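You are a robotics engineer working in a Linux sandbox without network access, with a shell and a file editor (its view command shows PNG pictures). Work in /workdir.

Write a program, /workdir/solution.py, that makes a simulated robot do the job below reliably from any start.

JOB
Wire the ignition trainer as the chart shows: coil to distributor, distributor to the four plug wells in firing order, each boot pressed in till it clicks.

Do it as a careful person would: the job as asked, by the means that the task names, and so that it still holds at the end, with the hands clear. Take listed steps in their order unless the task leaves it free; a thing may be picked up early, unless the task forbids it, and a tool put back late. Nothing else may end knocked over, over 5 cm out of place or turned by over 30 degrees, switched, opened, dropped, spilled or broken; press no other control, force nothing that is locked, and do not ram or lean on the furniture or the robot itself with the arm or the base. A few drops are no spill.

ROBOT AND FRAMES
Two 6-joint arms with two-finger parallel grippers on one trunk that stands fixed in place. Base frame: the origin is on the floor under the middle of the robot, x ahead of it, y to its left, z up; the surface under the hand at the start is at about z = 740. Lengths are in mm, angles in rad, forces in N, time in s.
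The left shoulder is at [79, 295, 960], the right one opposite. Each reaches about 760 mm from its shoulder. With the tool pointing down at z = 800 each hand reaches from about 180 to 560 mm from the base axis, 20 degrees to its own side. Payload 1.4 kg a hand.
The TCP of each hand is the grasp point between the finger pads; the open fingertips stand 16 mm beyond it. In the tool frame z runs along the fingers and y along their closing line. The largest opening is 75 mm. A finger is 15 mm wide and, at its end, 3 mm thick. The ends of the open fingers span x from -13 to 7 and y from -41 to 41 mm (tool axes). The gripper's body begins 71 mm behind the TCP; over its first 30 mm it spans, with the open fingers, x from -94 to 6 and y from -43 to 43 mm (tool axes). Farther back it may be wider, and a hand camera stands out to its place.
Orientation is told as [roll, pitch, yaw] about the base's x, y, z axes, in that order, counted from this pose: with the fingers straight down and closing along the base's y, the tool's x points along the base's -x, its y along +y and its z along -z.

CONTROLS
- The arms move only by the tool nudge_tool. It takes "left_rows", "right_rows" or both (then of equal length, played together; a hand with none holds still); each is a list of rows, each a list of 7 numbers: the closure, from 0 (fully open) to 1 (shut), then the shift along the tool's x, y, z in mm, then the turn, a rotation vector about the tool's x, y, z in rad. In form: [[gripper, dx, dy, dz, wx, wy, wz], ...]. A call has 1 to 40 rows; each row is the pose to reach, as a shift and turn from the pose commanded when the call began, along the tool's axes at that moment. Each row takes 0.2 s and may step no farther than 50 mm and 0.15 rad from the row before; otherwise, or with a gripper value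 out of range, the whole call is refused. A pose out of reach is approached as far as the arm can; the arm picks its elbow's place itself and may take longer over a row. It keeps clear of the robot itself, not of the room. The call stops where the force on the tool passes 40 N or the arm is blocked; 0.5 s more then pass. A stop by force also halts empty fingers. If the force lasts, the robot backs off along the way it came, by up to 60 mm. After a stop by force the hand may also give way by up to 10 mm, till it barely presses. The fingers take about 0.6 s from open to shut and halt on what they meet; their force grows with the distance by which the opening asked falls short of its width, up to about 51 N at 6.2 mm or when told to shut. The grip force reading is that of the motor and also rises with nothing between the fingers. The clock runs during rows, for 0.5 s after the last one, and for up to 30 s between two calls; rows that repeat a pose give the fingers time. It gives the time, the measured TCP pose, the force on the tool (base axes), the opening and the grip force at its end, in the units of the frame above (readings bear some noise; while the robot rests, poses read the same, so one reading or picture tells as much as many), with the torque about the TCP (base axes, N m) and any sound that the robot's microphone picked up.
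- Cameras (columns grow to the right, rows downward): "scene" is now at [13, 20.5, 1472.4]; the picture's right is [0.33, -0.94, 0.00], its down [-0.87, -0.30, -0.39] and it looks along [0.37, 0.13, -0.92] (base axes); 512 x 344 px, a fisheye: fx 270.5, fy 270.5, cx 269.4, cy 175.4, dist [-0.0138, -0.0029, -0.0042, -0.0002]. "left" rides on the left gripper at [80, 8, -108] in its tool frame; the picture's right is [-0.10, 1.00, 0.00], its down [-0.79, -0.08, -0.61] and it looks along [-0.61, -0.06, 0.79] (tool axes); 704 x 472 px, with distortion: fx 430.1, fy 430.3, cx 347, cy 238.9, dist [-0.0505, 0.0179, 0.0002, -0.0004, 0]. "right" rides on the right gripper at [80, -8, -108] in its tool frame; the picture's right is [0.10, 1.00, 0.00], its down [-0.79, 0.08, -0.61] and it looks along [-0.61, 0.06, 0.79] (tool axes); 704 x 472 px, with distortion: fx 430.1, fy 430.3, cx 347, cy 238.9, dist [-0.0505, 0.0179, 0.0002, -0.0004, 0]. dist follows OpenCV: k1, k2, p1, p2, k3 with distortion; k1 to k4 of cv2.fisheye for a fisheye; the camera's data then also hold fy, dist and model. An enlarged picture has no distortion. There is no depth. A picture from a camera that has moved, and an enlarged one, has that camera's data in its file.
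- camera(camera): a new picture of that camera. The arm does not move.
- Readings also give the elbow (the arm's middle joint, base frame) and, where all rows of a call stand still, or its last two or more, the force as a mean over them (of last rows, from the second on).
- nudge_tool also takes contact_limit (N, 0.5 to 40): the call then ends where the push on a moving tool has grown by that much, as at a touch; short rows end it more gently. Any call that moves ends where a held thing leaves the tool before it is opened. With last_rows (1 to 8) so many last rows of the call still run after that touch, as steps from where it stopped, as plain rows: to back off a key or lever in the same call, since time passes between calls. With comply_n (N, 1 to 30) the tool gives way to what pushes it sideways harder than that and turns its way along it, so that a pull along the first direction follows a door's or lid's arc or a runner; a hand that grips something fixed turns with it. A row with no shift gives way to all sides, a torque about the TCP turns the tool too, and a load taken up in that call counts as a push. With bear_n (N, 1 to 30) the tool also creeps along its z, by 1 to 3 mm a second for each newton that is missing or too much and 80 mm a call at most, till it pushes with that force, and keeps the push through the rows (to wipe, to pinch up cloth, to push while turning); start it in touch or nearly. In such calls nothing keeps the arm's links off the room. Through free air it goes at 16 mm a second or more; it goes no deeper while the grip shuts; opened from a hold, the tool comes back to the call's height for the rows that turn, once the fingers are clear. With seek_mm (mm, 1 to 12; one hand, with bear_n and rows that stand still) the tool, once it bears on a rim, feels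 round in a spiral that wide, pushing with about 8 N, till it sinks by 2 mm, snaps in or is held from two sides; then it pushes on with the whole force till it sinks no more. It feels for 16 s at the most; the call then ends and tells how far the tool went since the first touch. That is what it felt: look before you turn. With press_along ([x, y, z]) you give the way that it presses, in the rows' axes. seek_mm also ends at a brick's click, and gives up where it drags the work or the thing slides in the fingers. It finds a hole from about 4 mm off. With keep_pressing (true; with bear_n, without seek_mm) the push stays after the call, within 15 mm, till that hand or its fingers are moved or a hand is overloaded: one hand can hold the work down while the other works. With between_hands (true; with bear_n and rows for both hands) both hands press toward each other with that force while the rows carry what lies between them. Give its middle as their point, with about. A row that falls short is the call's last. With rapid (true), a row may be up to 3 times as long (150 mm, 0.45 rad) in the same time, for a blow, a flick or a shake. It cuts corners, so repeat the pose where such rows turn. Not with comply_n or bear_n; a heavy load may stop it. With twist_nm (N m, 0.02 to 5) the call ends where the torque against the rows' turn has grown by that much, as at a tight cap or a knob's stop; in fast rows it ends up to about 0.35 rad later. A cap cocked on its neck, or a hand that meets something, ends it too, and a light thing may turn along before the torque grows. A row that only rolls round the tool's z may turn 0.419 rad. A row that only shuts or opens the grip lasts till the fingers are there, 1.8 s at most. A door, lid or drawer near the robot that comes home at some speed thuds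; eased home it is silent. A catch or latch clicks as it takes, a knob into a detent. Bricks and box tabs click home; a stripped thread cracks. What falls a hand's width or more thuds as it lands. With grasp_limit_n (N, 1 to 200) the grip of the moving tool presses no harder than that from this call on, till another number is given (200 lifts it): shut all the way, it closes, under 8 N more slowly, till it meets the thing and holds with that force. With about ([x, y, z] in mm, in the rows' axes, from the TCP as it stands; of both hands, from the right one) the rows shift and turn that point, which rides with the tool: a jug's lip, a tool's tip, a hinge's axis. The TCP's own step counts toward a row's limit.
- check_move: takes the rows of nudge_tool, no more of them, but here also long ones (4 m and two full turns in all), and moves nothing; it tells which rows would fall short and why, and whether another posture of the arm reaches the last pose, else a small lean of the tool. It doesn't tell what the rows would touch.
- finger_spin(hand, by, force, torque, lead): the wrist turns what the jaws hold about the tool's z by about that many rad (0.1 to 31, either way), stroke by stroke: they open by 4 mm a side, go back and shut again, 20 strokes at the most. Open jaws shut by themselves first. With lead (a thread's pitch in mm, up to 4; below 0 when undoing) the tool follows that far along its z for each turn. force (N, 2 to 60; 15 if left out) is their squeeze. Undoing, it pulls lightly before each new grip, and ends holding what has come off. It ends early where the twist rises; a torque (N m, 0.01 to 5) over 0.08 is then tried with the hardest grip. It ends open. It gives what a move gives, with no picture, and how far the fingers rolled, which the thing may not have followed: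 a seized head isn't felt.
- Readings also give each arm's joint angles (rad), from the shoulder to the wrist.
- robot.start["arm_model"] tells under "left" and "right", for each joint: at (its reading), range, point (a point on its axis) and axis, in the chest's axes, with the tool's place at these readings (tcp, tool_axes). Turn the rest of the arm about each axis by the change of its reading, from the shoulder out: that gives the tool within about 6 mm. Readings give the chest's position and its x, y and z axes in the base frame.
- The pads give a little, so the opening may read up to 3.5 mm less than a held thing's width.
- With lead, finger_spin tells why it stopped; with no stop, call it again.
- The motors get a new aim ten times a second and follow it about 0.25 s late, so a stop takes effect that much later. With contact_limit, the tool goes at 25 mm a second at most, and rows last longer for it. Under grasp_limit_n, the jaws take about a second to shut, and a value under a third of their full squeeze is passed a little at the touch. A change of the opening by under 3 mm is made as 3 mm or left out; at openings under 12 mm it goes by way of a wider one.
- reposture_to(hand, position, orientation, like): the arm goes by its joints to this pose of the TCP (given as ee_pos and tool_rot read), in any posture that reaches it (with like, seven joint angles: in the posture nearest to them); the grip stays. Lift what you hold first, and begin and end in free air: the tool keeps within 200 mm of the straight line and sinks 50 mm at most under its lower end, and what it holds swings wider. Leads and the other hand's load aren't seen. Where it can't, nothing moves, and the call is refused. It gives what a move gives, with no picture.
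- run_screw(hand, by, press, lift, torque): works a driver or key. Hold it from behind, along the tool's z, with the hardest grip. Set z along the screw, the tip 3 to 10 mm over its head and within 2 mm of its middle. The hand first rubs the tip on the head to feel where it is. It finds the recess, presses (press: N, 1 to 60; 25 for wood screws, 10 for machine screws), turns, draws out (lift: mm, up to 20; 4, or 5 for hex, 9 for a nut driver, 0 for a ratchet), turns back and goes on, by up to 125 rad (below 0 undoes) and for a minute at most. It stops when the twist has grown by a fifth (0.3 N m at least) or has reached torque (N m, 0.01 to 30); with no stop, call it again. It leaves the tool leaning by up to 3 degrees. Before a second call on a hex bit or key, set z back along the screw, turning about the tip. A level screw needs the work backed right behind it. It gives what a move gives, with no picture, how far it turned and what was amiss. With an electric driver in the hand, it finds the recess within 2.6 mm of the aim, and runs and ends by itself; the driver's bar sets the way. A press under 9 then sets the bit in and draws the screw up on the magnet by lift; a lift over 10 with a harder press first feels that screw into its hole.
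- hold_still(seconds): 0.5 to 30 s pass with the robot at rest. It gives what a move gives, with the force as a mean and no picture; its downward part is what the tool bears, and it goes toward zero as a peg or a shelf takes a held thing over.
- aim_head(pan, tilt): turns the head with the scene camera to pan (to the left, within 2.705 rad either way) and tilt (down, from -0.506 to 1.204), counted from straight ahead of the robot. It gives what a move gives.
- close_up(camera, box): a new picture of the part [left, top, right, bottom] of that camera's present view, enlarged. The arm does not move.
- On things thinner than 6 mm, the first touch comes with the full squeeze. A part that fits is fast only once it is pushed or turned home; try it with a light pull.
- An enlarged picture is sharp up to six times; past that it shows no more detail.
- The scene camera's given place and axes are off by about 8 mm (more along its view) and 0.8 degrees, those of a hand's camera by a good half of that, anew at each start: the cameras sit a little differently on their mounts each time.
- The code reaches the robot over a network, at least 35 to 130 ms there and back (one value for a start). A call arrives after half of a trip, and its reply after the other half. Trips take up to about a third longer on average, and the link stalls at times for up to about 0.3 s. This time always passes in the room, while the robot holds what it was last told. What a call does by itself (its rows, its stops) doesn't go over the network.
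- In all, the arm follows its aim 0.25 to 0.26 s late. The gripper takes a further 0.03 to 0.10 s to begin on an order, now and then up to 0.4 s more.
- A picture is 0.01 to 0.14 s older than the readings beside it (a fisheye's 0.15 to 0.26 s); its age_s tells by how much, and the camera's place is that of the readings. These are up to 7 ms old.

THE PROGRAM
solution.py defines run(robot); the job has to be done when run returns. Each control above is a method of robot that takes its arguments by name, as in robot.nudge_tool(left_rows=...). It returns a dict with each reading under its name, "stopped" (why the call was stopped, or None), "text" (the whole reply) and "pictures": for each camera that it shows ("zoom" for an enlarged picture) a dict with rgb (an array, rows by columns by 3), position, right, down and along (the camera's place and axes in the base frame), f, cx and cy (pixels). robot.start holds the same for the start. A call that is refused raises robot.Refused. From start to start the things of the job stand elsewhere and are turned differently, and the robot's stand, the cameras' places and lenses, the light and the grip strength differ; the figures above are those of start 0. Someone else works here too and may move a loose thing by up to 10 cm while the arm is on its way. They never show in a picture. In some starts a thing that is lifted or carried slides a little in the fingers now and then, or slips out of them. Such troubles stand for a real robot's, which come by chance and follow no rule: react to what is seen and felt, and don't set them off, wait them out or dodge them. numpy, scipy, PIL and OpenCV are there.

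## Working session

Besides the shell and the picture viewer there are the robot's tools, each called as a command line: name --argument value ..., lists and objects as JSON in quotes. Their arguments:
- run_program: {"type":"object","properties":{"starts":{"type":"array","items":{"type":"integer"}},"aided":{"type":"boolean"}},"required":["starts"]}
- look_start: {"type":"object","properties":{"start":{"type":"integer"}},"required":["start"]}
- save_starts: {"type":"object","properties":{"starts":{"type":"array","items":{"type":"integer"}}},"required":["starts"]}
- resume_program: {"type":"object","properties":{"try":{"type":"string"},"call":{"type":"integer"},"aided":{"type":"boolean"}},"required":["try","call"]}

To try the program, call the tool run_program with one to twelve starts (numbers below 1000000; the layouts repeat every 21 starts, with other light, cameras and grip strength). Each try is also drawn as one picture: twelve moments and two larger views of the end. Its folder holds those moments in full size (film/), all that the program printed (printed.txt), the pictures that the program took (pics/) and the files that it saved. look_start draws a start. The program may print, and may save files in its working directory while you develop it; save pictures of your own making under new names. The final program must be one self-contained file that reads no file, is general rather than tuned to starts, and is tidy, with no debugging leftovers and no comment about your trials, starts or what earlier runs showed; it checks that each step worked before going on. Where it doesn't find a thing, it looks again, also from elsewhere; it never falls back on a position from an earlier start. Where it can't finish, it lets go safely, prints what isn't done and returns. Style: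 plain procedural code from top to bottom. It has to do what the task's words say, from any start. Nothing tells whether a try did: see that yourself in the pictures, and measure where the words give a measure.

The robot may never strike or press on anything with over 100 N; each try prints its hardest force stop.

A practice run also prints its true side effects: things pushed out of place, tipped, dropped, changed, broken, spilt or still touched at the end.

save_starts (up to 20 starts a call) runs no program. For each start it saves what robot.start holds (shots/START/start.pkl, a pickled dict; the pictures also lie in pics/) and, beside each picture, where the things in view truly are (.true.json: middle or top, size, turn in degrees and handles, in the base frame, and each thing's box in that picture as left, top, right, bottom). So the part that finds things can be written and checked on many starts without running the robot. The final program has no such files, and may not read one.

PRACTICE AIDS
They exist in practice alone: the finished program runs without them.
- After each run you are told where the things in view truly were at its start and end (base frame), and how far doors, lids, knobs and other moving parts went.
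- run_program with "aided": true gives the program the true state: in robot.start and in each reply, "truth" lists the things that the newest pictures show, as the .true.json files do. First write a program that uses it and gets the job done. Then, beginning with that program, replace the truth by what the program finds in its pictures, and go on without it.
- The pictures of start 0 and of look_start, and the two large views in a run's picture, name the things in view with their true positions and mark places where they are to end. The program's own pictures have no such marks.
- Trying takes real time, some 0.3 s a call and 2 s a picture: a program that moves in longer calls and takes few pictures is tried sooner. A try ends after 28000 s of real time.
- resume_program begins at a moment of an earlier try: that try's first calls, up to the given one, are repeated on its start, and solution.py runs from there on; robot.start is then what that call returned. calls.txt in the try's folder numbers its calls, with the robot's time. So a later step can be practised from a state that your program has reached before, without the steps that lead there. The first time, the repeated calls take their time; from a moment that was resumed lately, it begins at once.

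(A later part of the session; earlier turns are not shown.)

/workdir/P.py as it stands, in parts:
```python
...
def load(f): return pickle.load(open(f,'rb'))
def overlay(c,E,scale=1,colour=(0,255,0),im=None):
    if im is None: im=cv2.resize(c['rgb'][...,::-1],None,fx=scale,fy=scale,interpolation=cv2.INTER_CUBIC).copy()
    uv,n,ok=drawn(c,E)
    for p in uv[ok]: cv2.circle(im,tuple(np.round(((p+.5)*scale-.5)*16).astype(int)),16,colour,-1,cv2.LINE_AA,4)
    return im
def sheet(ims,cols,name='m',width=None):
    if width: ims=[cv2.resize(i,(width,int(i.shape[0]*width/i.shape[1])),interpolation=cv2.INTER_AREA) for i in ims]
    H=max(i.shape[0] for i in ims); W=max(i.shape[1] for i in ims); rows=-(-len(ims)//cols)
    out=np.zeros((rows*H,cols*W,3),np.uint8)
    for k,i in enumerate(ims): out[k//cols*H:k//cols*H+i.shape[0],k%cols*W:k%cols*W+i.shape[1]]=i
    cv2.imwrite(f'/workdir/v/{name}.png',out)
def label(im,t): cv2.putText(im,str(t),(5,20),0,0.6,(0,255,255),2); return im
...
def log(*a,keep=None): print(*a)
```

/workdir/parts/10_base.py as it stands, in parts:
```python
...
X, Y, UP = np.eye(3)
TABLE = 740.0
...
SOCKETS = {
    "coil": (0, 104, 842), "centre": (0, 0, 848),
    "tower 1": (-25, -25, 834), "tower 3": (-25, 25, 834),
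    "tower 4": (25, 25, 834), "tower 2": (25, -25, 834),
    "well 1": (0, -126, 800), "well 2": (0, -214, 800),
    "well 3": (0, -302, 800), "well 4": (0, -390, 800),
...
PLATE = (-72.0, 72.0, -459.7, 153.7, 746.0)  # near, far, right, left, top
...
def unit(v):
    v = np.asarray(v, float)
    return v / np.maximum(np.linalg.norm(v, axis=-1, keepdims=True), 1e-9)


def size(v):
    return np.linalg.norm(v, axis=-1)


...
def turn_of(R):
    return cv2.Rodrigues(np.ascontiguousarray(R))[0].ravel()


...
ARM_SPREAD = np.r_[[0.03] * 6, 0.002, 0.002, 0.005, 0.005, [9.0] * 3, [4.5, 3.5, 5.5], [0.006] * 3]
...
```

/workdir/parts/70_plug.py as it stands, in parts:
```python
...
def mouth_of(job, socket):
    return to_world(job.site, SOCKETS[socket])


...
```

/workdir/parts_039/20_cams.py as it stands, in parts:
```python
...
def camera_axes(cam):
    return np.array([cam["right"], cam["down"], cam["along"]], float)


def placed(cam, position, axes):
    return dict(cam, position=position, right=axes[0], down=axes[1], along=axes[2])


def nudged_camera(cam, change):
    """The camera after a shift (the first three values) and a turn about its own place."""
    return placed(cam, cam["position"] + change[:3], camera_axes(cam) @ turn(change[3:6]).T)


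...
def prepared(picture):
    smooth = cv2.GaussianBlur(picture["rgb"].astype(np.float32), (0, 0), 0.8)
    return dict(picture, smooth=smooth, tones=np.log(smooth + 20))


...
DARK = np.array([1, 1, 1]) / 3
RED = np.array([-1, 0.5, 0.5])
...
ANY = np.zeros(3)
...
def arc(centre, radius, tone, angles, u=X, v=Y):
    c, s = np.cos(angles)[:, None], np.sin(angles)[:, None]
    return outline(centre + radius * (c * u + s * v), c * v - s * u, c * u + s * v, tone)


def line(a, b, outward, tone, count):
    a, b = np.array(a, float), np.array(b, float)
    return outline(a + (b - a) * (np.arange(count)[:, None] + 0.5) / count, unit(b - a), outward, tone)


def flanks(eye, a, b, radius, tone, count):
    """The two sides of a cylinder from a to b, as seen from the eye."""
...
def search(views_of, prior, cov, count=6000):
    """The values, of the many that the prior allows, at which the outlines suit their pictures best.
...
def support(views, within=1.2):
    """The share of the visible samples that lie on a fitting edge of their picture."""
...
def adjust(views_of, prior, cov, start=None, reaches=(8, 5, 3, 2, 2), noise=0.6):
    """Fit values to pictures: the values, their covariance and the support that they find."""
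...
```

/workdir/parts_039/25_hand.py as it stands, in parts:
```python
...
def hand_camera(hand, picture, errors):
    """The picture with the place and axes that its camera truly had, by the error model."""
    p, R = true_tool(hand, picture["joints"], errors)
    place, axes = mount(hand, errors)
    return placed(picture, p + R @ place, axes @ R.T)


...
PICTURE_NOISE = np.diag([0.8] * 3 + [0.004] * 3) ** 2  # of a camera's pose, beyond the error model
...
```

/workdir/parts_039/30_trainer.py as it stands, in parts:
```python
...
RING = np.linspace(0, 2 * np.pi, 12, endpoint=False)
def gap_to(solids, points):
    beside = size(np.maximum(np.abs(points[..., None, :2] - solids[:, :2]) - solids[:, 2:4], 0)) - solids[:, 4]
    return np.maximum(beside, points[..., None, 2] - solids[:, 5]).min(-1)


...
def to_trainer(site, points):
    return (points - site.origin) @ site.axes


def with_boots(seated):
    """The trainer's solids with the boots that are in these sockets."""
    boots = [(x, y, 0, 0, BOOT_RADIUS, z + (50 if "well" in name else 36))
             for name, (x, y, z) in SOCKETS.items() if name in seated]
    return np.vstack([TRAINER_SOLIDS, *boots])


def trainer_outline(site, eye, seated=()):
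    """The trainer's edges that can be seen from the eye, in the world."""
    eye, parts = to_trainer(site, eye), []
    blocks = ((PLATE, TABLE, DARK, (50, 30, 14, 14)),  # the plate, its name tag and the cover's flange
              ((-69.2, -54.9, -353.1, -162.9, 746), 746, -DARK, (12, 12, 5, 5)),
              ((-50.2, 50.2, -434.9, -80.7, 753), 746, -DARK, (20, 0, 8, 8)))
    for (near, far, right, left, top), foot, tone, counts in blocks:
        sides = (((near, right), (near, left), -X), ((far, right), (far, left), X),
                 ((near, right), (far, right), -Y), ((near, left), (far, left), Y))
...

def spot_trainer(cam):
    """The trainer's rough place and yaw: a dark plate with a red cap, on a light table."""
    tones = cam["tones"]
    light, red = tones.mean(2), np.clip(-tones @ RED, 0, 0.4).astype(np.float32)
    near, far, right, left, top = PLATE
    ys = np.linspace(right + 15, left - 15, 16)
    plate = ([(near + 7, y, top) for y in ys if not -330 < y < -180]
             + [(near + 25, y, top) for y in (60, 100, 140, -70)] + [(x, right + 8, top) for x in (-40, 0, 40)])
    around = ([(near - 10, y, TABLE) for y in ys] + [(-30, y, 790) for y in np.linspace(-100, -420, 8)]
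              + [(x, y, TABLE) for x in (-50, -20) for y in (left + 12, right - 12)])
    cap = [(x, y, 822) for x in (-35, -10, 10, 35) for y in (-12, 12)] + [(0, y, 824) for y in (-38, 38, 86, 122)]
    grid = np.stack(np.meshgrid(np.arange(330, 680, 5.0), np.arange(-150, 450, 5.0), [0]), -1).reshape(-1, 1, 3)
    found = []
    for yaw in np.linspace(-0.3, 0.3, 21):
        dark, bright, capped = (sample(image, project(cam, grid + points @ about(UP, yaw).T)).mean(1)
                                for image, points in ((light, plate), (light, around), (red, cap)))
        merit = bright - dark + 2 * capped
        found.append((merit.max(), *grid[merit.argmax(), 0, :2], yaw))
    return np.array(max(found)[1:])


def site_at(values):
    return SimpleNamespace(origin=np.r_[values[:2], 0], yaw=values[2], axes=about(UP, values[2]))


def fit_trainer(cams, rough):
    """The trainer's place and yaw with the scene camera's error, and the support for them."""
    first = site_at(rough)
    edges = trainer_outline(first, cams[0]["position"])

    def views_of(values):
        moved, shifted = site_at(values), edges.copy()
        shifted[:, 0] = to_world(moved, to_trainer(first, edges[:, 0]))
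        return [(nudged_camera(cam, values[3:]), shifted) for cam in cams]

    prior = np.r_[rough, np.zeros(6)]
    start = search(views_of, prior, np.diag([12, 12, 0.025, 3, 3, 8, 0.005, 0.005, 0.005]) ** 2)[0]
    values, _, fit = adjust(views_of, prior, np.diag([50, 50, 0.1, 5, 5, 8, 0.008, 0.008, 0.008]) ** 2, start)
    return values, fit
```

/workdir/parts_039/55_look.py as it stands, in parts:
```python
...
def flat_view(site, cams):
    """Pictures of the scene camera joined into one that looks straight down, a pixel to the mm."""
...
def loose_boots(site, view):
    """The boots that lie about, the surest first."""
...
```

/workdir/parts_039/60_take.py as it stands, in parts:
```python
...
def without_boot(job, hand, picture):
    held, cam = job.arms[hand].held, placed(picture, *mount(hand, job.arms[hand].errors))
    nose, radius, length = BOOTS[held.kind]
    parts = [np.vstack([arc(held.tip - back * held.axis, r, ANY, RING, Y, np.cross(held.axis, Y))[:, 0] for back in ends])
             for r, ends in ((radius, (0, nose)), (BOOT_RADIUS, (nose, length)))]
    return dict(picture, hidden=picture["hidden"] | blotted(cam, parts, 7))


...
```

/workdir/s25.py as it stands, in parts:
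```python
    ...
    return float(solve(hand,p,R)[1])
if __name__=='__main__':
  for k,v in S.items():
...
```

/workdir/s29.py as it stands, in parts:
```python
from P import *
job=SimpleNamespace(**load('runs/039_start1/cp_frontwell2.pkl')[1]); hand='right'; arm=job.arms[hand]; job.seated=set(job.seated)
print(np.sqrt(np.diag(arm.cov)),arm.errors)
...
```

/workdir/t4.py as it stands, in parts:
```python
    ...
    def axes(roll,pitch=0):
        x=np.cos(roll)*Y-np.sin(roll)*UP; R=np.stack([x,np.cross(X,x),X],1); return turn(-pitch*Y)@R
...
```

View /workdir/v/m.png

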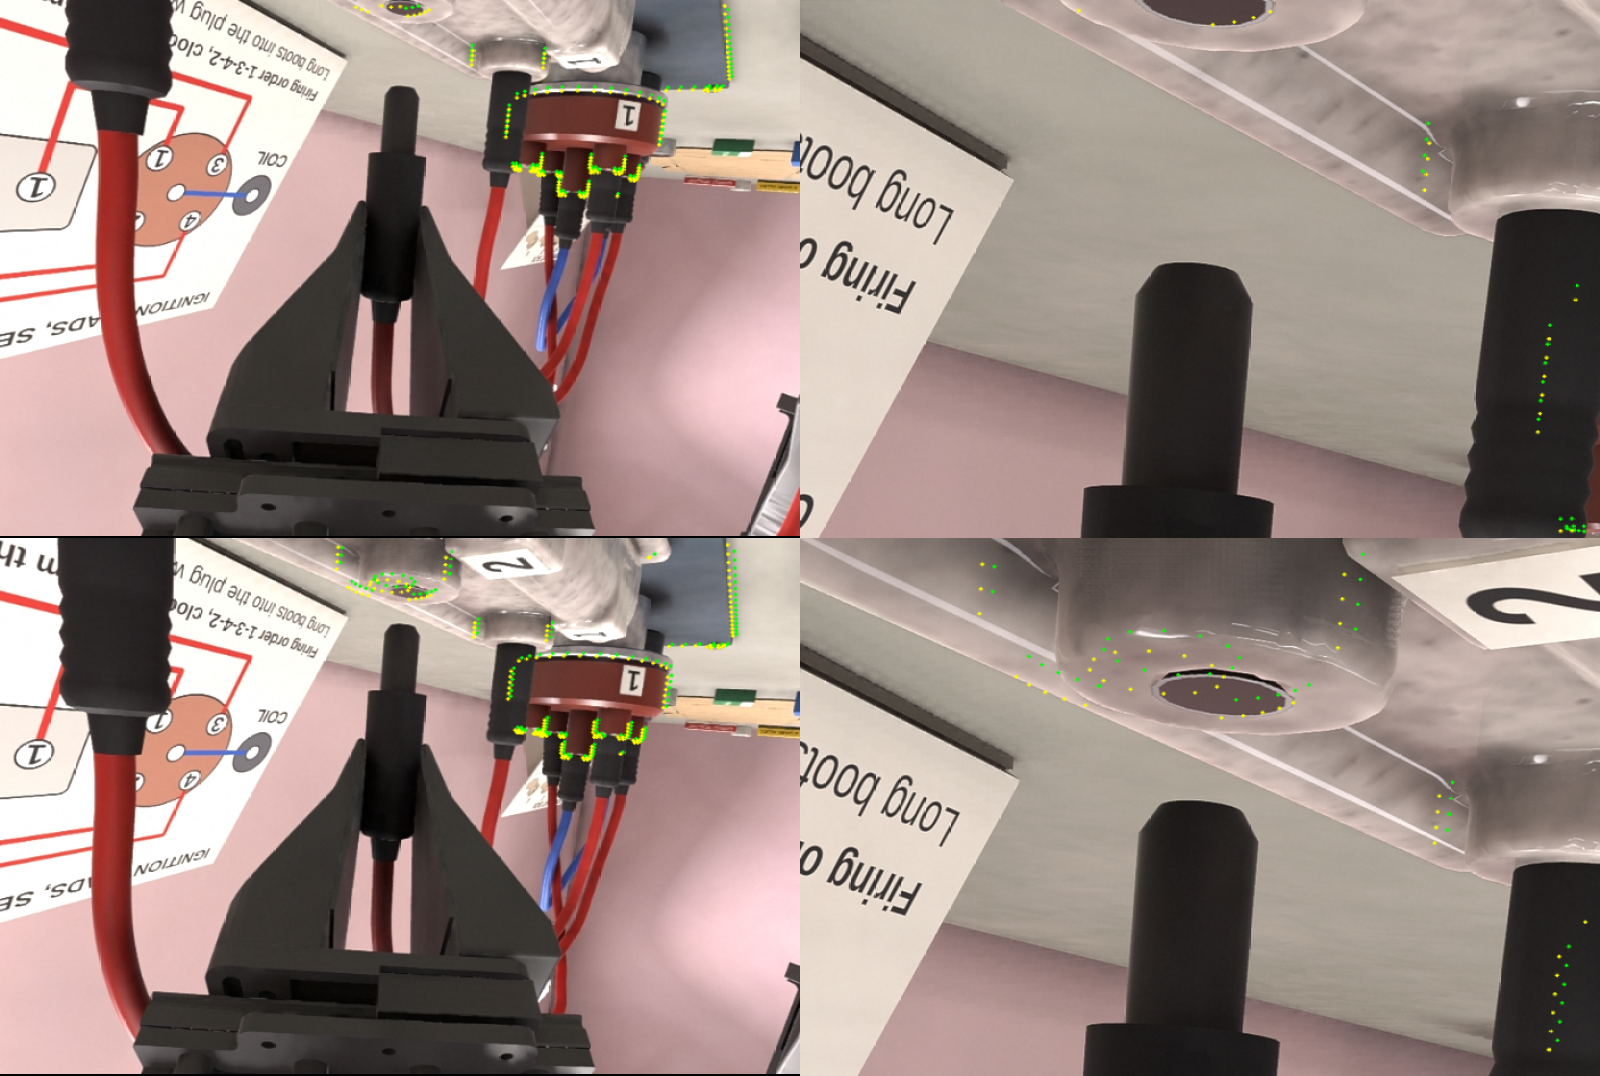

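```bash
cd /workdir && python - <<'EOF'
import re
f='parts/30_trainer.py'; s=open(f).read()
old=s[s.index('def trainer_outline'):s.index('def spot_trainer')]
new='''def socket_outline(name, eye, empty, count):
    """A socket's edges as seen from the eye, in the trainer's frame, with count samples on a short edge."""
    bore, rim, wall = {"well": (5.9, 13.5, 15.6), "coil": (4.3, 8.1, 10.3)}.get(name[:4], (4.3, 7.3, 9.4))
    mouth = np.array(SOCKETS[name], float)
    sight, fan = unit(eye - mouth), np.linspace(0.5, 1.2, count)
    parts, rims = [flanks(eye, mouth - 2 * UP, mouth - 10 * UP, wall, ANY, count)], []
    angles = np.arctan2(sight[1], sight[0]) + np.r_[-fan, fan]
    if empty:
        rims.append(arc(mouth, rim, ANY, angles + np.pi * (sight[2] > 0)))
    if empty and sight[2] > 0.08:
        parts.append(arc(mouth, bore, DARK, np.linspace(0, 2 * np.pi, 3 * count, endpoint=False)))
    if "well" not in name:
        rims.append(arc(mouth - 1.2 * UP, wall, ANY, angles[::2]))
        rims.append(arc(mouth, rim, ANY, angles[1::2]) if empty else arc(mouth, 8.9, -DARK, angles[1::2]))
    for edges in rims if sight[2] < 0.4 else ():
        edges[:, 2] = UP
        parts.append(edges)
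    return np.concatenate(parts)


def trainer_outline(site, eye, seated=(), target=None):
    """The trainer's edges that can be seen from the eye, in the world; those of a target socket more densely."""
    eye, parts = to_trainer(site, eye), []
    blocks = ((PLATE, TABLE, DARK, (50, 30, 14, 14)),  # the plate, its name tag and the cover's flange
              ((-69.2, -54.9, -353.1, -162.9, 746), 746, -DARK, (12, 12, 5, 5)),
              ((-50.2, 50.2, -434.9, -80.7, 753), 746, -DARK, (20, 0, 8, 8)))
    for (near, far, right, left, top), foot, tone, counts in blocks:
        sides = (((near, right), (near, left), -X), ((far, right), (far, left), X),
                 ((near, right), (far, right), -Y), ((near, left), (far, left), Y))
        for (a, b, outward), count in zip(sides, counts):
            z = foot if (eye[:2] - a) @ outward[:2] > 0 else top
            parts.append(line((*a, z), (*b, z), outward, tone, count))
    parts += [arc(np.array([-61, y, 749.3]), 5.3, -DARK, RING[::2]) for y in (143.2, -449.2)]
    parts += [socket_outline(name, eye, name not in seated, 10 if name == target else 4) for name in SOCKETS]
    skirt = arc(790.1 * UP, 47.7, RED, np.arctan2(eye[1], eye[0]) + np.linspace(-1.2, 1.2, 14))
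    skirt[:, 2] = -UP
    edges = np.concatenate(parts + [skirt, flanks(eye, 792 * UP, 814 * UP, 47.7, RED, 6),
                                    flanks(eye, 104 * Y + 755 * UP, 104 * Y + 805 * UP, 26.7, DARK, 6)])
    sights = edges[:, :1] + unit(eye - edges[:, :1]) * np.r_[3:30:3, 30:240:7][:, None]
    edges = edges[(gap_to(with_boots(seated), sights) > -1.5).all(1)]
    edges[:, :3] = edges[:, :3] @ site.axes.T
    edges[:, 0] += site.origin
    return edges


'''
open(f,'w').write(s.replace(old,new))
EOF
cat > s31.py <<'EOF'
from P import *
import re,sys
def cases(runs):
    for run in runs:
        L=open(f'runs/{run}/log.txt').read().split('\n'); name=None; seen=set()
        for i,l in enumerate(L):
            m=re.search(r'CHECKPOINT front(\w+)',l)
            if m: name=m[1]; n=0
            m=re.search(r' trainer .*\[k(\d+)\]',l)
            if m and name and n<2:
                n+=1; k=int(m[1])
                if (name,n) in seen: continue
                seen.add((name,n))
                yield run,name,n,k
def setup(run,name,k):
    job=SimpleNamespace(**load(f'runs/{run}/cp_front{name}.pkl')[1]); job.seated=set(job.seated)
    socket=[s for s in SOCKETS if s.replace(' ','')==name][0]
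    hand='right' if 'well' in socket or socket in('centre','tower 2') else 'left'
    whole,held=load(f'runs/{run}/k{k-1}.pkl'); zoom,E,boot=load(f'runs/{run}/k{k}.pkl')
    job.arms[hand].held=held
    return job,hand,socket,[without_boot(job,hand,prepared(whole)),prepared(zoom)],zoom
if __name__=='__main__':
    ims=[]
    for run,name,n,k in cases(['039_start1','039_start3']):
        if n==1: continue
        job,hand,socket,ps,z=setup(run,name,k)
        E=trainer_outline(job.site,z['position'],job.seated,socket)
        ims.append(label(overlay(z,E,1,(0,255,255)),f'{run[-1]} {name}'))
    sheet(ims[:20],5,width=400)
EOF
python s31.py
```

```text
(no output)
```

View /workdir/v/m.png

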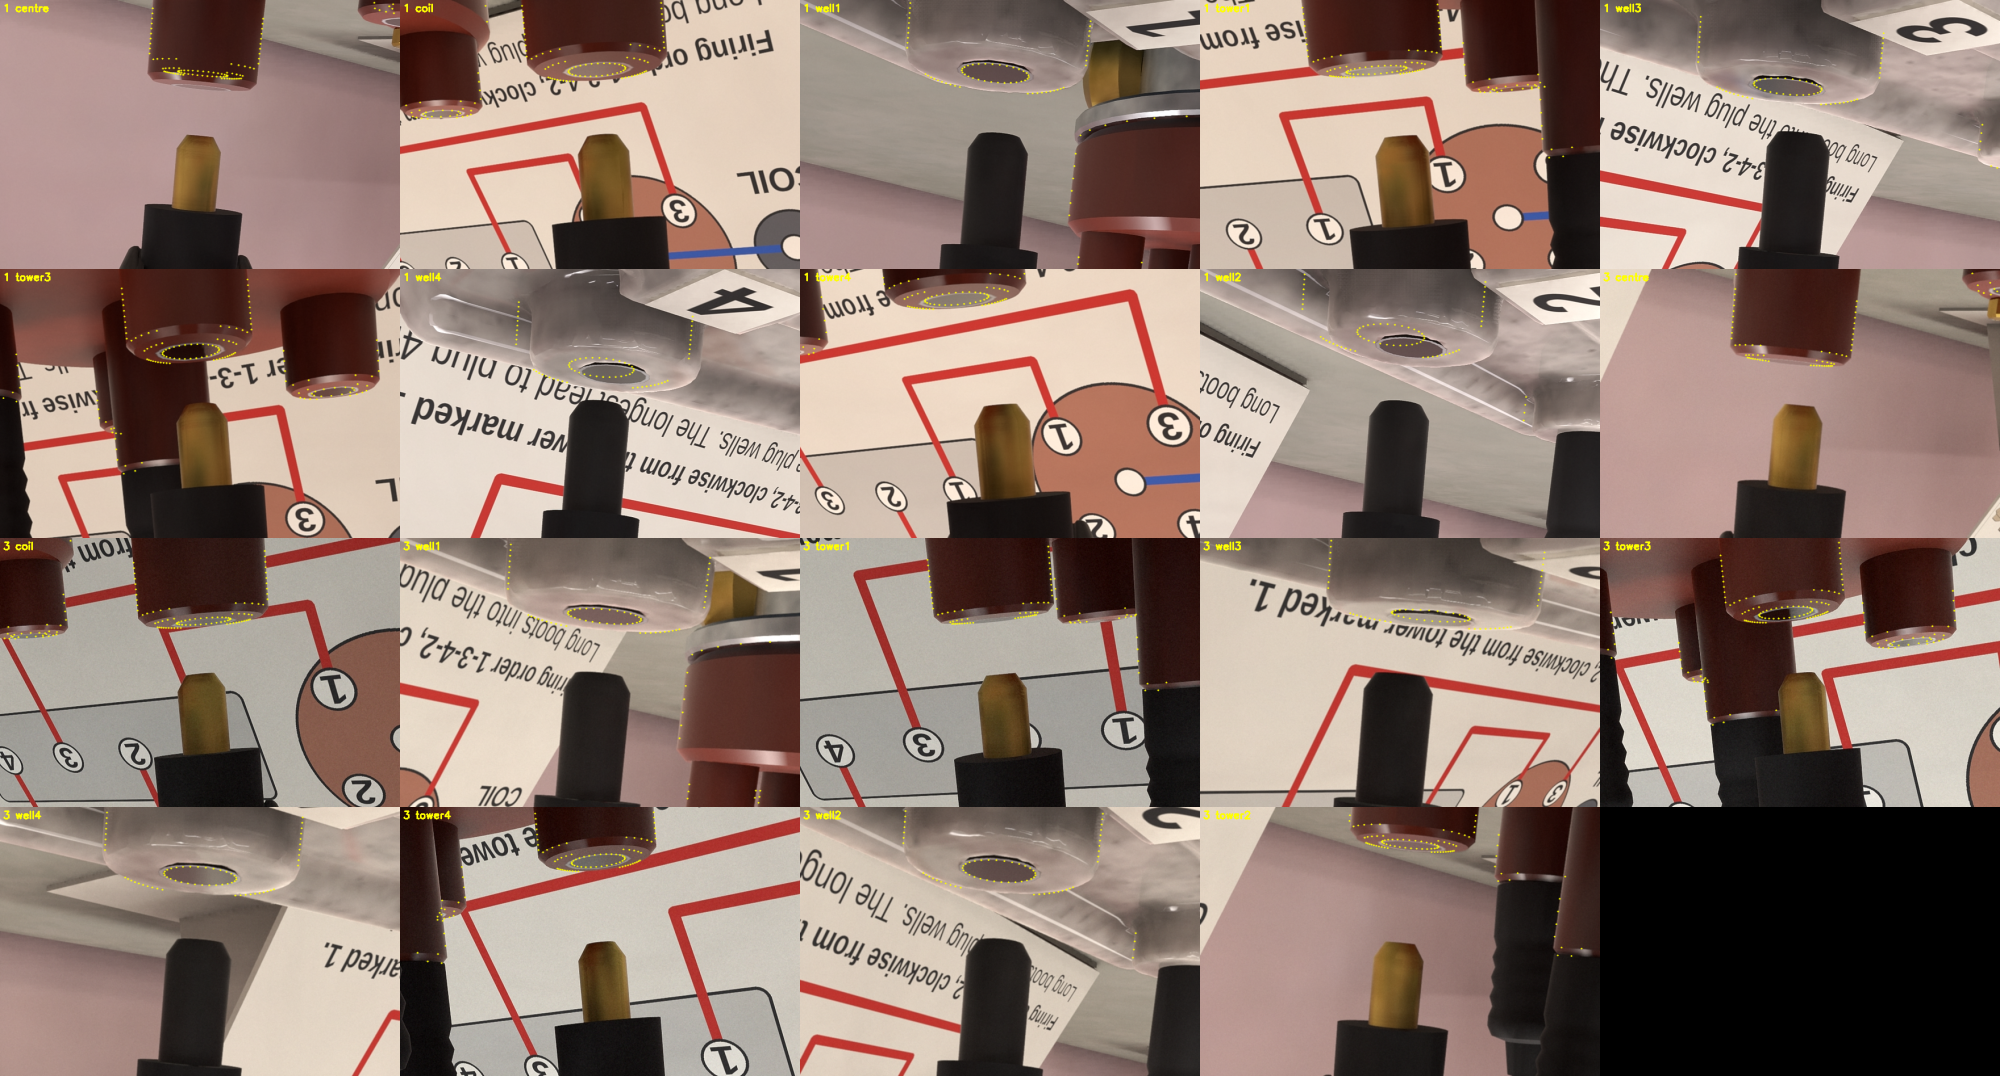

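```bash
cd /workdir && python - <<'EOF'
f='parts/30_trainer.py'; s=open(f).read()
s=s.replace('parts.append(arc(mouth, bore, DARK, np.linspace(0, 2 * np.pi, 3 * count, endpoint=False)))',
 'ring = np.linspace(0, 2 * np.pi, 3 * count, endpoint=False)\n        parts.append(arc(mouth, bore, DARK if "well" in name else ANY, ring))')
open(f,'w').write(s)
EOF
cat > s32.py <<'EOF'
from s31 import *
import time
def fit2(hand,pictures,edges_for,errors,cov,focus,mode):
    def change_from(cam, values):
        other = hand_camera(hand, pictures[0], values)
        return np.r_[other["position"] - cam["position"], turn_of(camera_axes(other).T @ camera_axes(cam))]
    def views_of(values):
        moved = nudged_camera(cam, values)
        return [(placed(picture, moved["position"], camera_axes(moved)), edges) for picture in pictures]
    cam = hand_camera(hand, pictures[0], errors)
    J = np.stack([change_from(cam, errors + d) for d in np.diag(0.01 * ARM_SPREAD)], 1) / (0.01 * ARM_SPREAD)
    S = J @ cov @ J.T + PICTURE_NOISE
    edges = edges_for(cam["position"])
    if mode==1:
        edges=edges[size(edges[:,0]-focus)<22]
    change = search(views_of, np.zeros(6), S)[0]
    edges = edges_for(cam["position"] + change[:3])
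    change, spread, fit = adjust(views_of, np.zeros(6), S, change, (6, 4, 2.5, 2), 0.8)
    near=edges[size(edges[:,0]-focus)<22]; c=nudged_camera(cam,change)
    return c,fit,support([(placed(pictures[-1],c['position'],camera_axes(c)),near)],2.0)
rng=np.random.default_rng(0)
for run,name,n,k in cases(sys.argv[1:]):
    job,hand,socket,ps,z=setup(run,name,k); arm=job.arms[hand]; mouth=mouth_of(job,socket)
    cov=arm.cov.copy(); cov[10:13,10:13]+=3.5**2*np.eye(3)
    out=f'{run[-1]} {name:7s}{n}'
    res={}
    for mode in (0,1):
        rng=np.random.default_rng(k); res[mode]=[]
        for t in range(5):
            e=arm.errors.copy(); e[10:13]+=rng.normal(0,2.5,3)*(t>0); e[3:6]+=rng.normal(0,.004,3)*(t>0)
            c,fit,own=fit2(hand,ps,lambda eye:trainer_outline(job.site,eye,job.seated,socket),e,cov,mouth,mode)
            res[mode].append((fit,own,camera_axes(c)@(mouth-c['position'])))
    best=max(res[0]+res[1],key=lambda r:r[0]+r[1])
    for mode in (0,1): out+=' |'+' '.join(f'{size(r[2]-best[2]):.1f}/{r[1]:.2f}' for r in res[mode])
    print(out,f'best {best[0]:.2f} was {size(camera_axes(z)@(mouth-z["position"])-best[2]):.1f}',flush=True)
EOF
(python s32.py 039_start1 > o1.txt &  OMP_NUM_THREADS=1 python s32.py 039_start3 > o2.txt; wait); cat o1.txt o2.txt
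```

```text
1 centre 1 |0.0/0.41 0.2/0.41 0.7/0.38 1.4/0.25 0.1/0.41 |0.1/0.41 0.3/0.41 0.6/0.37 0.0/0.41 0.1/0.41 best 0.65 was 2.3
1 centre 2 |0.1/0.78 0.1/0.78 0.1/0.78 0.0/0.78 0.4/0.70 |0.0/0.78 0.0/0.78 0.0/0.78 0.0/0.78 0.1/0.78 best 0.76 was 2.1
1 coil   1 |0.4/0.82 0.3/0.82 0.2/0.82 0.4/0.85 0.5/0.82 |0.5/0.85 0.3/0.82 0.0/0.85 0.3/0.88 0.0/0.74 best 0.73 was 0.4
1 coil   2 |0.1/0.66 0.1/0.59 0.1/0.68 0.1/0.67 0.1/0.67 |0.0/0.75 0.0/0.78 0.0/0.77 0.0/0.79 0.0/0.77 best 0.55 was 2.3
1 well1  1 |0.1/0.91 0.2/0.91 0.2/0.91 0.4/0.89 0.0/0.91 |3.6/0.35 1.9/0.01 0.2/0.91 6.9/0.63 6.2/0.00 best 0.78 was 0.4
1 well1  2 |0.1/0.70 0.0/0.69 0.0/0.70 1.1/0.40 0.2/0.70 |0.0/0.71 0.0/0.69 0.0/0.71 13.3/0.19 0.2/0.70 best 0.68 was 0.1
1 tower1 1 |0.0/0.00 0.0/0.00 0.0/0.00 0.0/0.00 0.0/0.00 |0.0/0.00 6.4/0.00 6.8/0.35 6.8/0.36 2.2/0.00 best 0.68 was 0.1
1 tower1 2 |0.0/0.70 0.0/0.70 0.0/0.70 0.0/0.70 0.0/0.70 |0.1/0.70 0.1/0.71 0.0/0.70 0.0/0.70 0.1/0.70 best 0.69 was 0.2
1 well3  1 |0.2/0.91 0.5/0.91 0.1/0.83 0.1/0.91 0.1/0.91 |0.3/0.91 8.3/0.00 5.9/0.66 0.2/0.87 0.0/0.91 best 0.79 was 2.8
1 well3  2 |0.4/0.67 0.3/0.70 0.3/0.68 0.6/0.76 0.3/0.66 |1.8/0.55 2.0/0.51 2.0/0.49 0.0/0.80 2.0/0.51 best 0.74 was 0.2
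1 tower3 1 |0.0/0.00 0.3/0.00 0.2/0.00 0.3/0.00 0.1/0.00 |0.5/0.00 2.9/0.00 3.6/0.00 0.3/0.00 2.6/0.00 best 0.74 was 0.3
1 tower3 2 |0.0/0.67 0.0/0.66 0.1/0.62 0.0/0.66 0.1/0.66 |0.0/0.67 0.0/0.66 0.1/0.62 0.0/0.66 0.0/0.66 best 0.73 was 0.2
1 well4  1 |1.1/0.81 0.1/0.82 1.1/0.82 1.7/0.83 1.1/0.82 |1.2/0.82 0.0/0.82 1.2/0.82 1.1/0.81 1.0/0.82 best 0.78 was 7.3
1 well4  2 |0.0/0.84 0.0/0.84 0.0/0.84 0.0/0.82 0.0/0.82 |0.0/0.82 0.0/0.84 0.1/0.84 0.0/0.83 0.0/0.79 best 0.76 was 3.4
1 tower4 1 |0.6/0.58 0.6/0.62 0.6/0.56 0.5/0.58 1.6/0.69 |0.0/0.69 0.0/0.69 0.4/0.62 0.3/0.59 3.5/0.63 best 0.67 was 0.5
1 tower4 2 |0.0/0.61 0.0/0.61 0.0/0.61 0.1/0.61 0.1/0.61 |0.0/0.61 0.0/0.61 0.0/0.61 0.0/0.61 0.0/0.61 best 0.67 was 0.1
1 well2  1 |1.7/0.79 0.3/0.80 5.5/0.46 2.3/0.74 5.5/0.37 |6.3/0.44 0.0/0.83 5.9/0.44 5.2/0.00 4.9/0.08 best 0.81 was 7.4
1 well2  2 |0.0/0.71 0.2/0.70 0.2/0.70 0.3/0.70 0.1/0.71 |0.1/0.70 0.2/0.71 0.2/0.71 0.3/0.70 0.1/0.71 best 0.76 was 10.0
3 centre 1 |0.3/0.13 0.0/0.13 0.7/0.13 0.4/0.14 0.3/0.14 |1.1/0.00 1.9/0.00 1.6/0.00 1.4/0.00 0.4/0.09 best 0.65 was 2.4
3 centre 2 |0.0/0.77 0.0/0.75 0.0/0.75 0.0/0.77 0.3/0.66 |0.0/0.75 0.2/0.77 0.0/0.75 0.0/0.77 0.3/0.66 best 0.73 was 0.2
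3 coil   1 |0.6/0.50 0.9/0.50 0.9/0.50 0.1/0.42 0.0/0.58 |0.8/0.42 0.9/0.50 0.8/0.42 0.2/0.50 0.0/0.58 best 0.72 was 0.1
3 coil   2 |0.0/0.70 0.0/0.70 0.1/0.70 0.1/0.70 0.0/0.70 |0.0/0.70 0.0/0.70 0.0/0.70 0.1/0.70 0.0/0.70 best 0.68 was 0.3
3 well1  1 |0.1/0.00 0.1/0.00 0.0/0.00 0.3/0.00 0.2/0.00 |7.8/0.00 12.6/0.17 0.0/0.00 2.4/0.00 18.7/0.33 best 0.67 was 0.2
3 well1  2 |0.4/0.62 0.0/0.62 0.0/0.62 0.8/0.61 0.0/0.62 |0.7/0.62 0.3/0.62 0.2/0.62 1.2/0.60 1.5/0.63 best 0.66 was 0.7
3 tower1 1 |0.0/0.00 0.0/0.00 0.0/0.00 1.3/0.00 1.4/0.00 |1.3/0.00 1.3/0.00 1.3/0.00 1.3/0.00 1.4/0.00 best 0.76 was 0.1
3 tower1 2 |0.0/0.67 0.0/0.67 0.0/0.67 0.0/0.67 0.0/0.67 |0.0/0.67 0.0/0.67 0.0/0.67 0.0/0.67 0.0/0.67 best 0.80 was 0.0
3 well3  1 |0.0/0.00 0.2/0.00 2.9/0.00 0.6/0.00 0.8/0.00 |0.8/0.00 4.6/0.00 0.9/0.00 1.1/0.00 3.9/0.00 best 0.78 was 1.2
3 well3  2 |2.9/0.35 3.1/0.35 3.2/0.35 3.1/0.35 2.9/0.35 |3.0/0.35 2.0/0.36 3.3/0.35 3.3/0.35 0.0/0.38 best 0.57 was 2.3
3 tower3 1 |0.1/0.00 0.1/0.00 0.0/0.00 0.0/0.00 0.2/0.00 |0.1/0.00 0.1/0.00 0.1/0.00 0.0/0.00 0.0/0.00 best 0.79 was 0.1
3 tower3 2 |0.0/0.62 0.0/0.63 0.0/0.63 0.0/0.63 0.0/0.63 |0.0/0.61 0.0/0.63 0.0/0.63 0.0/0.62 0.0/0.63 best 0.71 was 0.5
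3 well4  1 |0.6/0.77 0.0/0.77 0.5/0.77 0.7/0.77 0.6/0.77 |0.6/0.77 0.0/0.77 0.5/0.77 0.7/0.77 0.5/0.77 best 0.69 was 0.4
3 well4  2 |0.3/0.63 0.4/0.62 0.6/0.62 0.3/0.63 0.2/0.60 |0.0/0.63 0.3/0.63 0.0/0.62 0.2/0.62 0.1/0.60 best 0.62 was 1.0
3 tower4 1 |1.2/0.70 1.2/0.72 1.2/0.72 1.1/0.72 0.0/0.78 |1.2/0.70 1.2/0.72 1.2/0.72 1.1/0.73 0.0/0.77 best 0.68 was 0.7
3 tower4 2 |0.0/0.69 0.1/0.68 0.0/0.68 0.0/0.70 0.0/0.69 |1.4/0.49 1.4/0.48 1.4/0.47 1.4/0.50 1.4/0.50 best 0.68 was 0.3
3 well2  1 |2.0/0.69 1.8/0.67 0.1/0.71 0.0/0.76 1.5/0.67 |1.5/0.70 2.2/0.67 0.1/0.71 0.6/0.68 1.8/0.66 best 0.78 was 0.3
3 well2  2 |0.1/0.78 1.5/0.71 0.3/0.75 0.1/0.78 0.1/0.78 |0.0/0.78 0.8/0.71 0.3/0.78 0.0/0.78 0.1/0.78 best 0.74 was 0.1
3 tower2 1 |0.0/0.73 0.1/0.57 0.1/0.68 0.2/0.70 0.0/0.74 |2.6/0.36 2.6/0.37 1.4/0.74 1.5/0.73 2.5/0.35 best 0.69 was 3.4
3 tower2 2 |0.0/0.59 2.0/0.31 0.0/0.59 0.0/0.59 0.0/0.59 |2.0/0.32 2.0/0.31 2.1/0.31 2.0/0.31 1.9/0.32 best 0.58 was 1.3
```

```bash
cd /workdir && for s in 0 1 3; do echo "== $s"; grep "STEP\|lying\|at grip\| grip \|final\|  !" runs/039_start$s/log.txt | grep -v "heard: snap" | cut -c1-120 | awk '/STEP/{printf "\n%s %s %s %s: ",$3,$4,$5,$6; next} /lying/{printf "LY %s %s; ",$3,$4; next} /final/{printf "HANG; "; next} /at grip/{sub(/.*at grip/,""); sub(/\] \[.*/,"]"); printf "at%s; ",$0; next} /  !/{printf "! "; next} {printf "grip %s %s %s; ",$3,$4,$5}' | sed 's/  */ /g' | grep -v ": $"; echo; done
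```

```text
== 0

coil lead [] 69.9: LY left 0.97; at [ 1.11 0.56 -3.97]; 
coil lead ['left'] 89.9: grip left 9.18 0.25; HANG; at [-1.54 -1.42 -0.3 ]; grip right 3.37 4.68; 
coil lead ['left', 'right']: grip right 1.3 5.44; 
coil lead ['left'] 160.3: grip left 8.84 0.44; 
lead 1 [] 246.2: LY right 0.95; at [0.83 0.38 1.23]; 
lead 1 ['right'] 281.5: grip right 9.72 0.34; HANG; at [ 2.37 -1.36 0.58]; grip left 4.03 -0.39; 
lead 1 ['left', 'right']: grip right 12.05 -0.44; 
lead 1 ['left'] 353.2: grip left 1.63 0.63; 
lead 3 [] 383.6: LY right 0.92; at [-0.43 -0.61 1.35]; 
lead 3 [] 435.4: LY right 0.9; at [-0.09 -0.98 0.25]; 
lead 3 ['right'] 459.0: grip right 13.43 -0.88; HANG; at [-0.62 0.9 -0.56]; grip left 4.85 0.65; 
lead 3 ['left', 'right']: grip right 9.63 0.47; 
lead 3 ['left'] 532.9: grip left 3.43 1.22; 
lead 4 [] 563.8: LY right 0.89; at [ 0.85 -0.75 0.99]; 
lead 4 ['right'] 597.1: grip right 10.06 -0.9; HANG; at [-3.74 2.65 0.04]; grip left -0.81 6.5; 
lead 4 ['left', 'right']: grip right 9.34 -0.64; 
lead 4 ['left'] 686.1: grip left -1.77 6.89; 
lead 2 [] 724.5: LY right 0.97; at [ 1.98 -0.73 1.8 ]; 
lead 2 ['right'] 759.0: grip right 9.26 -1.07; HANG; at [ 1.19 -1.2 0.41]; 
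lead 2 ['left', 'right']: grip right 9.74 -1.25; 
lead 2 ['left'] 826.0: HANG; at [ 1.84 0.99 -0.06]; 
lead 2 ['right'] 854.5: grip right 6.18 1.4; 

== 1

coil lead [] 74.0: LY left 0.97; at [ 1.01 -0.39 -5.2 ]; 
coil lead ['left'] 91.1: grip left 10.47 -0.08; HANG; at [0.44 0.48 0. ]; grip right 5.58 1.74; 
coil lead ['left', 'right']: grip right 7.35 0.77; 
coil lead ['left'] 166.1: grip left 9.79 0.22; 
lead 1 [] 205.5: LY right 0.95; at [-1.2 -0.98 -3.21]; 
lead 1 ['right'] 242.2: grip right 9.45 3.0; HANG; at [-0.5 -0.27 0.06]; grip left 7.33 0.94; 
lead 1 ['left', 'right']: grip right 11.33 2.53; 
lead 1 ['left'] 328.1: grip left 5.25 1.73; 
lead 3 [] 358.1: LY left 0.98; at [ 0.11 -0.08 -5.6 ]; 
lead 3 ['left'] 391.9: grip left 15.35 1.4; HANG; at [ 0.42 1.74 -0.18]; grip right 2.92 2.2; 
lead 3 ['left', 'right']: grip right 2.95 2.18; 
lead 3 ['left'] 475.9: grip left 10.15 3.33; 
lead 4 [] 516.0: LY right 0.92; at [ 0.4 -0.44 -1.98]; 
lead 4 ['right'] 548.5: grip right 12.27 1.26; HANG; at [ 1.58 -1.49 0.43]; grip left -0.46 1.06; 
lead 4 ['left', 'right']: grip right 8.93 2.46; 
lead 4 ['left'] 657.2: grip left -2.47 1.93; 
lead 2 [] 911.0: LY right 0.81; at [ 0.72 -1.38 -3.28]; 
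lead 2 ['right'] 946.3: grip right 6.19 5.61; HANG; at [3.59 0.88 1.46]; 
lead 2 ['left', 'right']: grip right 11.89 3.61; ! ! ! ! ! ! 
lead 2 ['left', 'right']: grip right 8.62 4.66; ! ! ! ! ! 
lead 2 ['left', 'right']: ! 
lead 2 ['left', 'right']: ! 
lead 2 ['left', 'right']: ! ! 

== 3

coil lead [] 75.3: LY left 0.98; at [ 0.18 3.62 -3.62]; 
coil lead ['left'] 96.7: grip left 10.68 0.24; HANG; at [0.57 0.35 1.1 ]; grip right 7.41 1.49; 
coil lead ['left', 'right']: grip right 6.03 1.94; 
coil lead ['left'] 170.1: grip left 8.96 0.95; 
lead 1 [] 207.9: LY right 0.96; at [-0.66 0.85 -6.51]; 
lead 1 ['right'] 244.6: grip right 11.63 2.46; HANG; at [ 1.12 -2.02 -1.65]; grip left 8.86 2.04; 
lead 1 ['left', 'right']: grip right 11.37 2.62; 
lead 1 ['left'] 334.8: grip left 9.27 1.84; 
lead 3 [] 370.3: LY left 0.96; at [ 2.33 4.07 -3.87]; 
lead 3 ['left'] 406.2: grip left 10.72 2.89; HANG; at [-0.77 2.13 0.18]; grip right 6.36 0.8; 
lead 3 ['left', 'right']: grip right 6.43 0.78; 
lead 3 ['left'] 507.6: grip left 9.19 3.61; 
lead 4 [] 547.0: LY left 0.97; ! at [-1.59 0.15 -5.79]; 
lead 4 ['left'] 582.4: grip left 9.62 3.08; HANG; at [-2.82 -0.91 -1.71]; grip right 13.71 0.22; 
lead 4 ['left', 'right']: grip right 14.21 0.07; 
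lead 4 ['left'] 683.0: grip left 9.63 3.1; 
lead 2 [] 729.3: LY right 0.88; at [ 1.53 0.52 -3.75]; 
lead 2 ['right'] 765.0: grip right 8.91 2.46; HANG; at [ 0.14 -0.86 -0.35]; 
lead 2 ['left', 'right']: grip right 10.23 2.13; 
lead 2 ['left'] 842.6: HANG; at [ 2.11 -0.31 -2.2 ]; 
lead 2 ['right'] 872.6: grip right 4.61 3.16; 
```

```bash
cd /workdir && cat > s33.py <<'EOF'
from P import *
V=load('views.pkl'); F={}
for s,(values,cams) in V.items():
    site=site_at(values); cams=[prepared(c) for c in cams]
    view=flat_view(site,cams); boots=[b for b in loose_boots(site,view) if b.merit>0.3]
    F[s]=(values,{k:v for k,v in view.items()},boots)
pickle.dump(F,open('flats.pkl','wb'))
EOF
python s33.py; cat > s34.py <<'EOF'
from P import *
F=load('flats.pkl'); ims=[]
for s,box in ((0,(330,250)),(2,(400,250)),(4,(500,240)),(5,(330,180)),(6,(570,200)),(7,(540,170)),(7,(520,270)),(8,(520,170)),(11,(220,230)),(19,(540,170))):
    view=F[s][1]; x,y=box
    rgb=view['rgb'].astype(np.float32)
    red=cv2.GaussianBlur(rgb[...,0]-rgb[...,1],(0,0),0.6); R=cv2.GaussianBlur(rgb[...,0],(0,0),0.6)
    m=view['red']>0.5
    a=np.clip(red/np.percentile(red[m],85),0,1.2); b=np.clip(R/np.percentile(R[m],85),0,1.2)*m
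    row=[view['rgb'][y:y+90,x:x+190,::-1]]+[cv2.applyColorMap((np.clip((q-0.4)/0.7,0,1)*255).astype(np.uint8),cv2.COLORMAP_TURBO)[y:y+90,x:x+190] for q in (a,b)]
    ims+= [label(cv2.resize(i,None,fx=1.75,fy=1.75,interpolation=cv2.INTER_CUBIC),s) for i in row]
sheet(ims,6)
EOF
python s34.py
```

```text
(no output)
```

View /workdir/v/m.png

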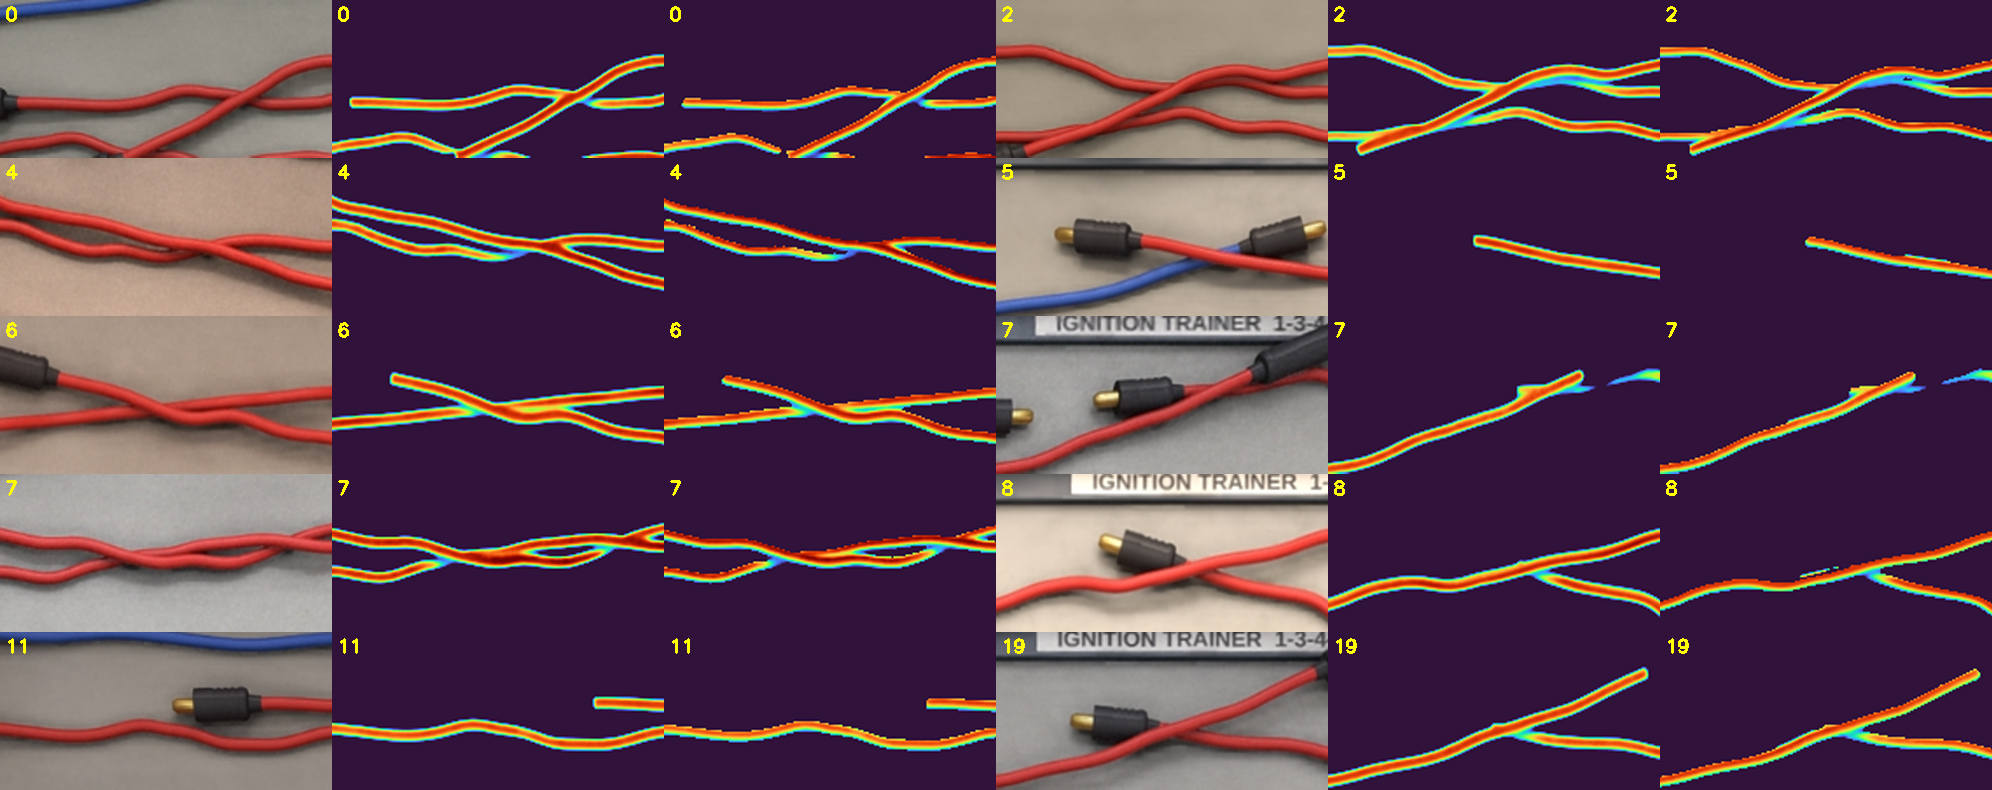

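```bash
cd /workdir && grep -n "survey\| lay \|TROUBLE" runs/039_start0/log.txt runs/039_start8/log.txt | cut -c1-190; cat > s35.py <<'EOF'
from P import *
import re
ims=[]
for run in ('039_start0','039_start8'):
    for k in re.findall(r'survey.*\[k(\d+)\]',open(f'runs/{run}/log.txt').read())[2:6]:
        v=load(f'runs/{run}/k{k}.pkl'); ims.append(label(v['rgb'][100:,:,::-1].copy(),f'{run} {k}'))
sheet(ims,2,width=900)
EOF
python s35.py
```

```text
runs/039_start0/log.txt:17:  35 survey ['l0.9:11.0', 's0.9:21.0', 'l0.9:20.9', 's0.9:31.0', 'l0.9:31.0', 'l0.9:40.9', 's0.8:d1.0', 's0.8:41.0', 's0.8:d1.0', 's0.8:11.0'] [k10]
runs/039_start0/log.txt:131: 171 survey ['l0.9:11.0', 's0.9:21.0', 'l0.9:20.9', 's0.8:31.0', 'l0.9:31.0', 'l0.9:40.9', 's0.8:41.0', 's0.8:11.0'] [k51]
runs/039_start0/log.txt:205: 254 survey ['s0.9:21.0', 'l0.9:20.9', 's0.9:31.0', 'l0.9:30.9', 'l0.9:40.9', 's0.8:41.0'] [k75]
runs/039_start0/log.txt:221: 262 lay 314.5 -215.0 [ 0. -1.  0.] [ 0. -0. -1.] 
runs/039_start0/log.txt:225: 273 survey ['l0.9:21.0', 'l0.9:31.0', 's0.9:21.0', 'l0.9:41.0', 's0.9:31.0', 's0.8:41.0'] [k77]
runs/039_start0/log.txt:304: 356 survey ['l0.9:21.0', 's0.9:21.0', 'l0.9:41.0', 's0.8:41.0'] [k102]
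runs/039_start0/log.txt:383: 459 survey ['l0.9:21.0', 's0.9:21.0'] [k130]
runs/039_start8/log.txt:17:  35 survey ['l0.7:11.0', 'l0.8:31.0', 's0.8:d1.0', 'l0.6:41.0', 's0.8:31.0', 'l0.7:20.5', 's0.7:21.0', 's0.7:d1.0', 's0.7:41.0', 's0.6:11.0', 'l0.6:20.5'] [k10]
runs/039_start8/log.txt:94: 119 survey ['l0.7:11.0', 'l0.7:31.0', 'l0.5:41.0', 's0.8:31.0', 'l0.7:20.5', 's0.7:21.0', 's0.7:41.0', 'l0.6:20.4', 's0.6:11.0'] [k35]
runs/039_start8/log.txt:144: 178 TROUBLE a boot has slid in the left hand [k52]
runs/039_start8/log.txt:155: 194 TROUBLE the right hand holds its boot badly [k54]
runs/039_start8/log.txt:157: 194 lay 407.86 -170.0 [ 0. -1. -0.] [ 0.   -0.12 -0.99] 
runs/039_start8/log.txt:161: 205 survey ['l0.7:30.3', 'l0.5:10.3', 'l0.8:20.6', 'l0.5:40.9', 's0.7:10.6', 's0.8:20.6', 's0.7:40.9', 'l0.5:10.4', 'l0.4:10.0'] [k55]
runs/039_start8/log.txt:188: 224 TROUBLE no boot hangs where the free end of lead 1 should [k61]
runs/039_start8/log.txt:190: 225 lay 407.86 170.0 [0. 1. 0.] [ 0.    0.48 -0.88] 
runs/039_start8/log.txt:194: 236 survey ['l0.7:40.7', 's0.8:40.7', 'l0.5:30.3', 's0.8:30.3'] [k62]
runs/039_start8/log.txt:217: 255 TROUBLE no boot hangs where the free end of lead 1 should [k68]
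runs/039_start8/log.txt:219: 256 lay 407.86 170.0 [ 0.  1. -0.] [ 0.    0.5  -0.87] 
runs/039_start8/log.txt:224: 267 survey [] [k69]
runs/039_start8/log.txt:225: 268 TROUBLE no end of lead 1 was found within reach [k70]
```

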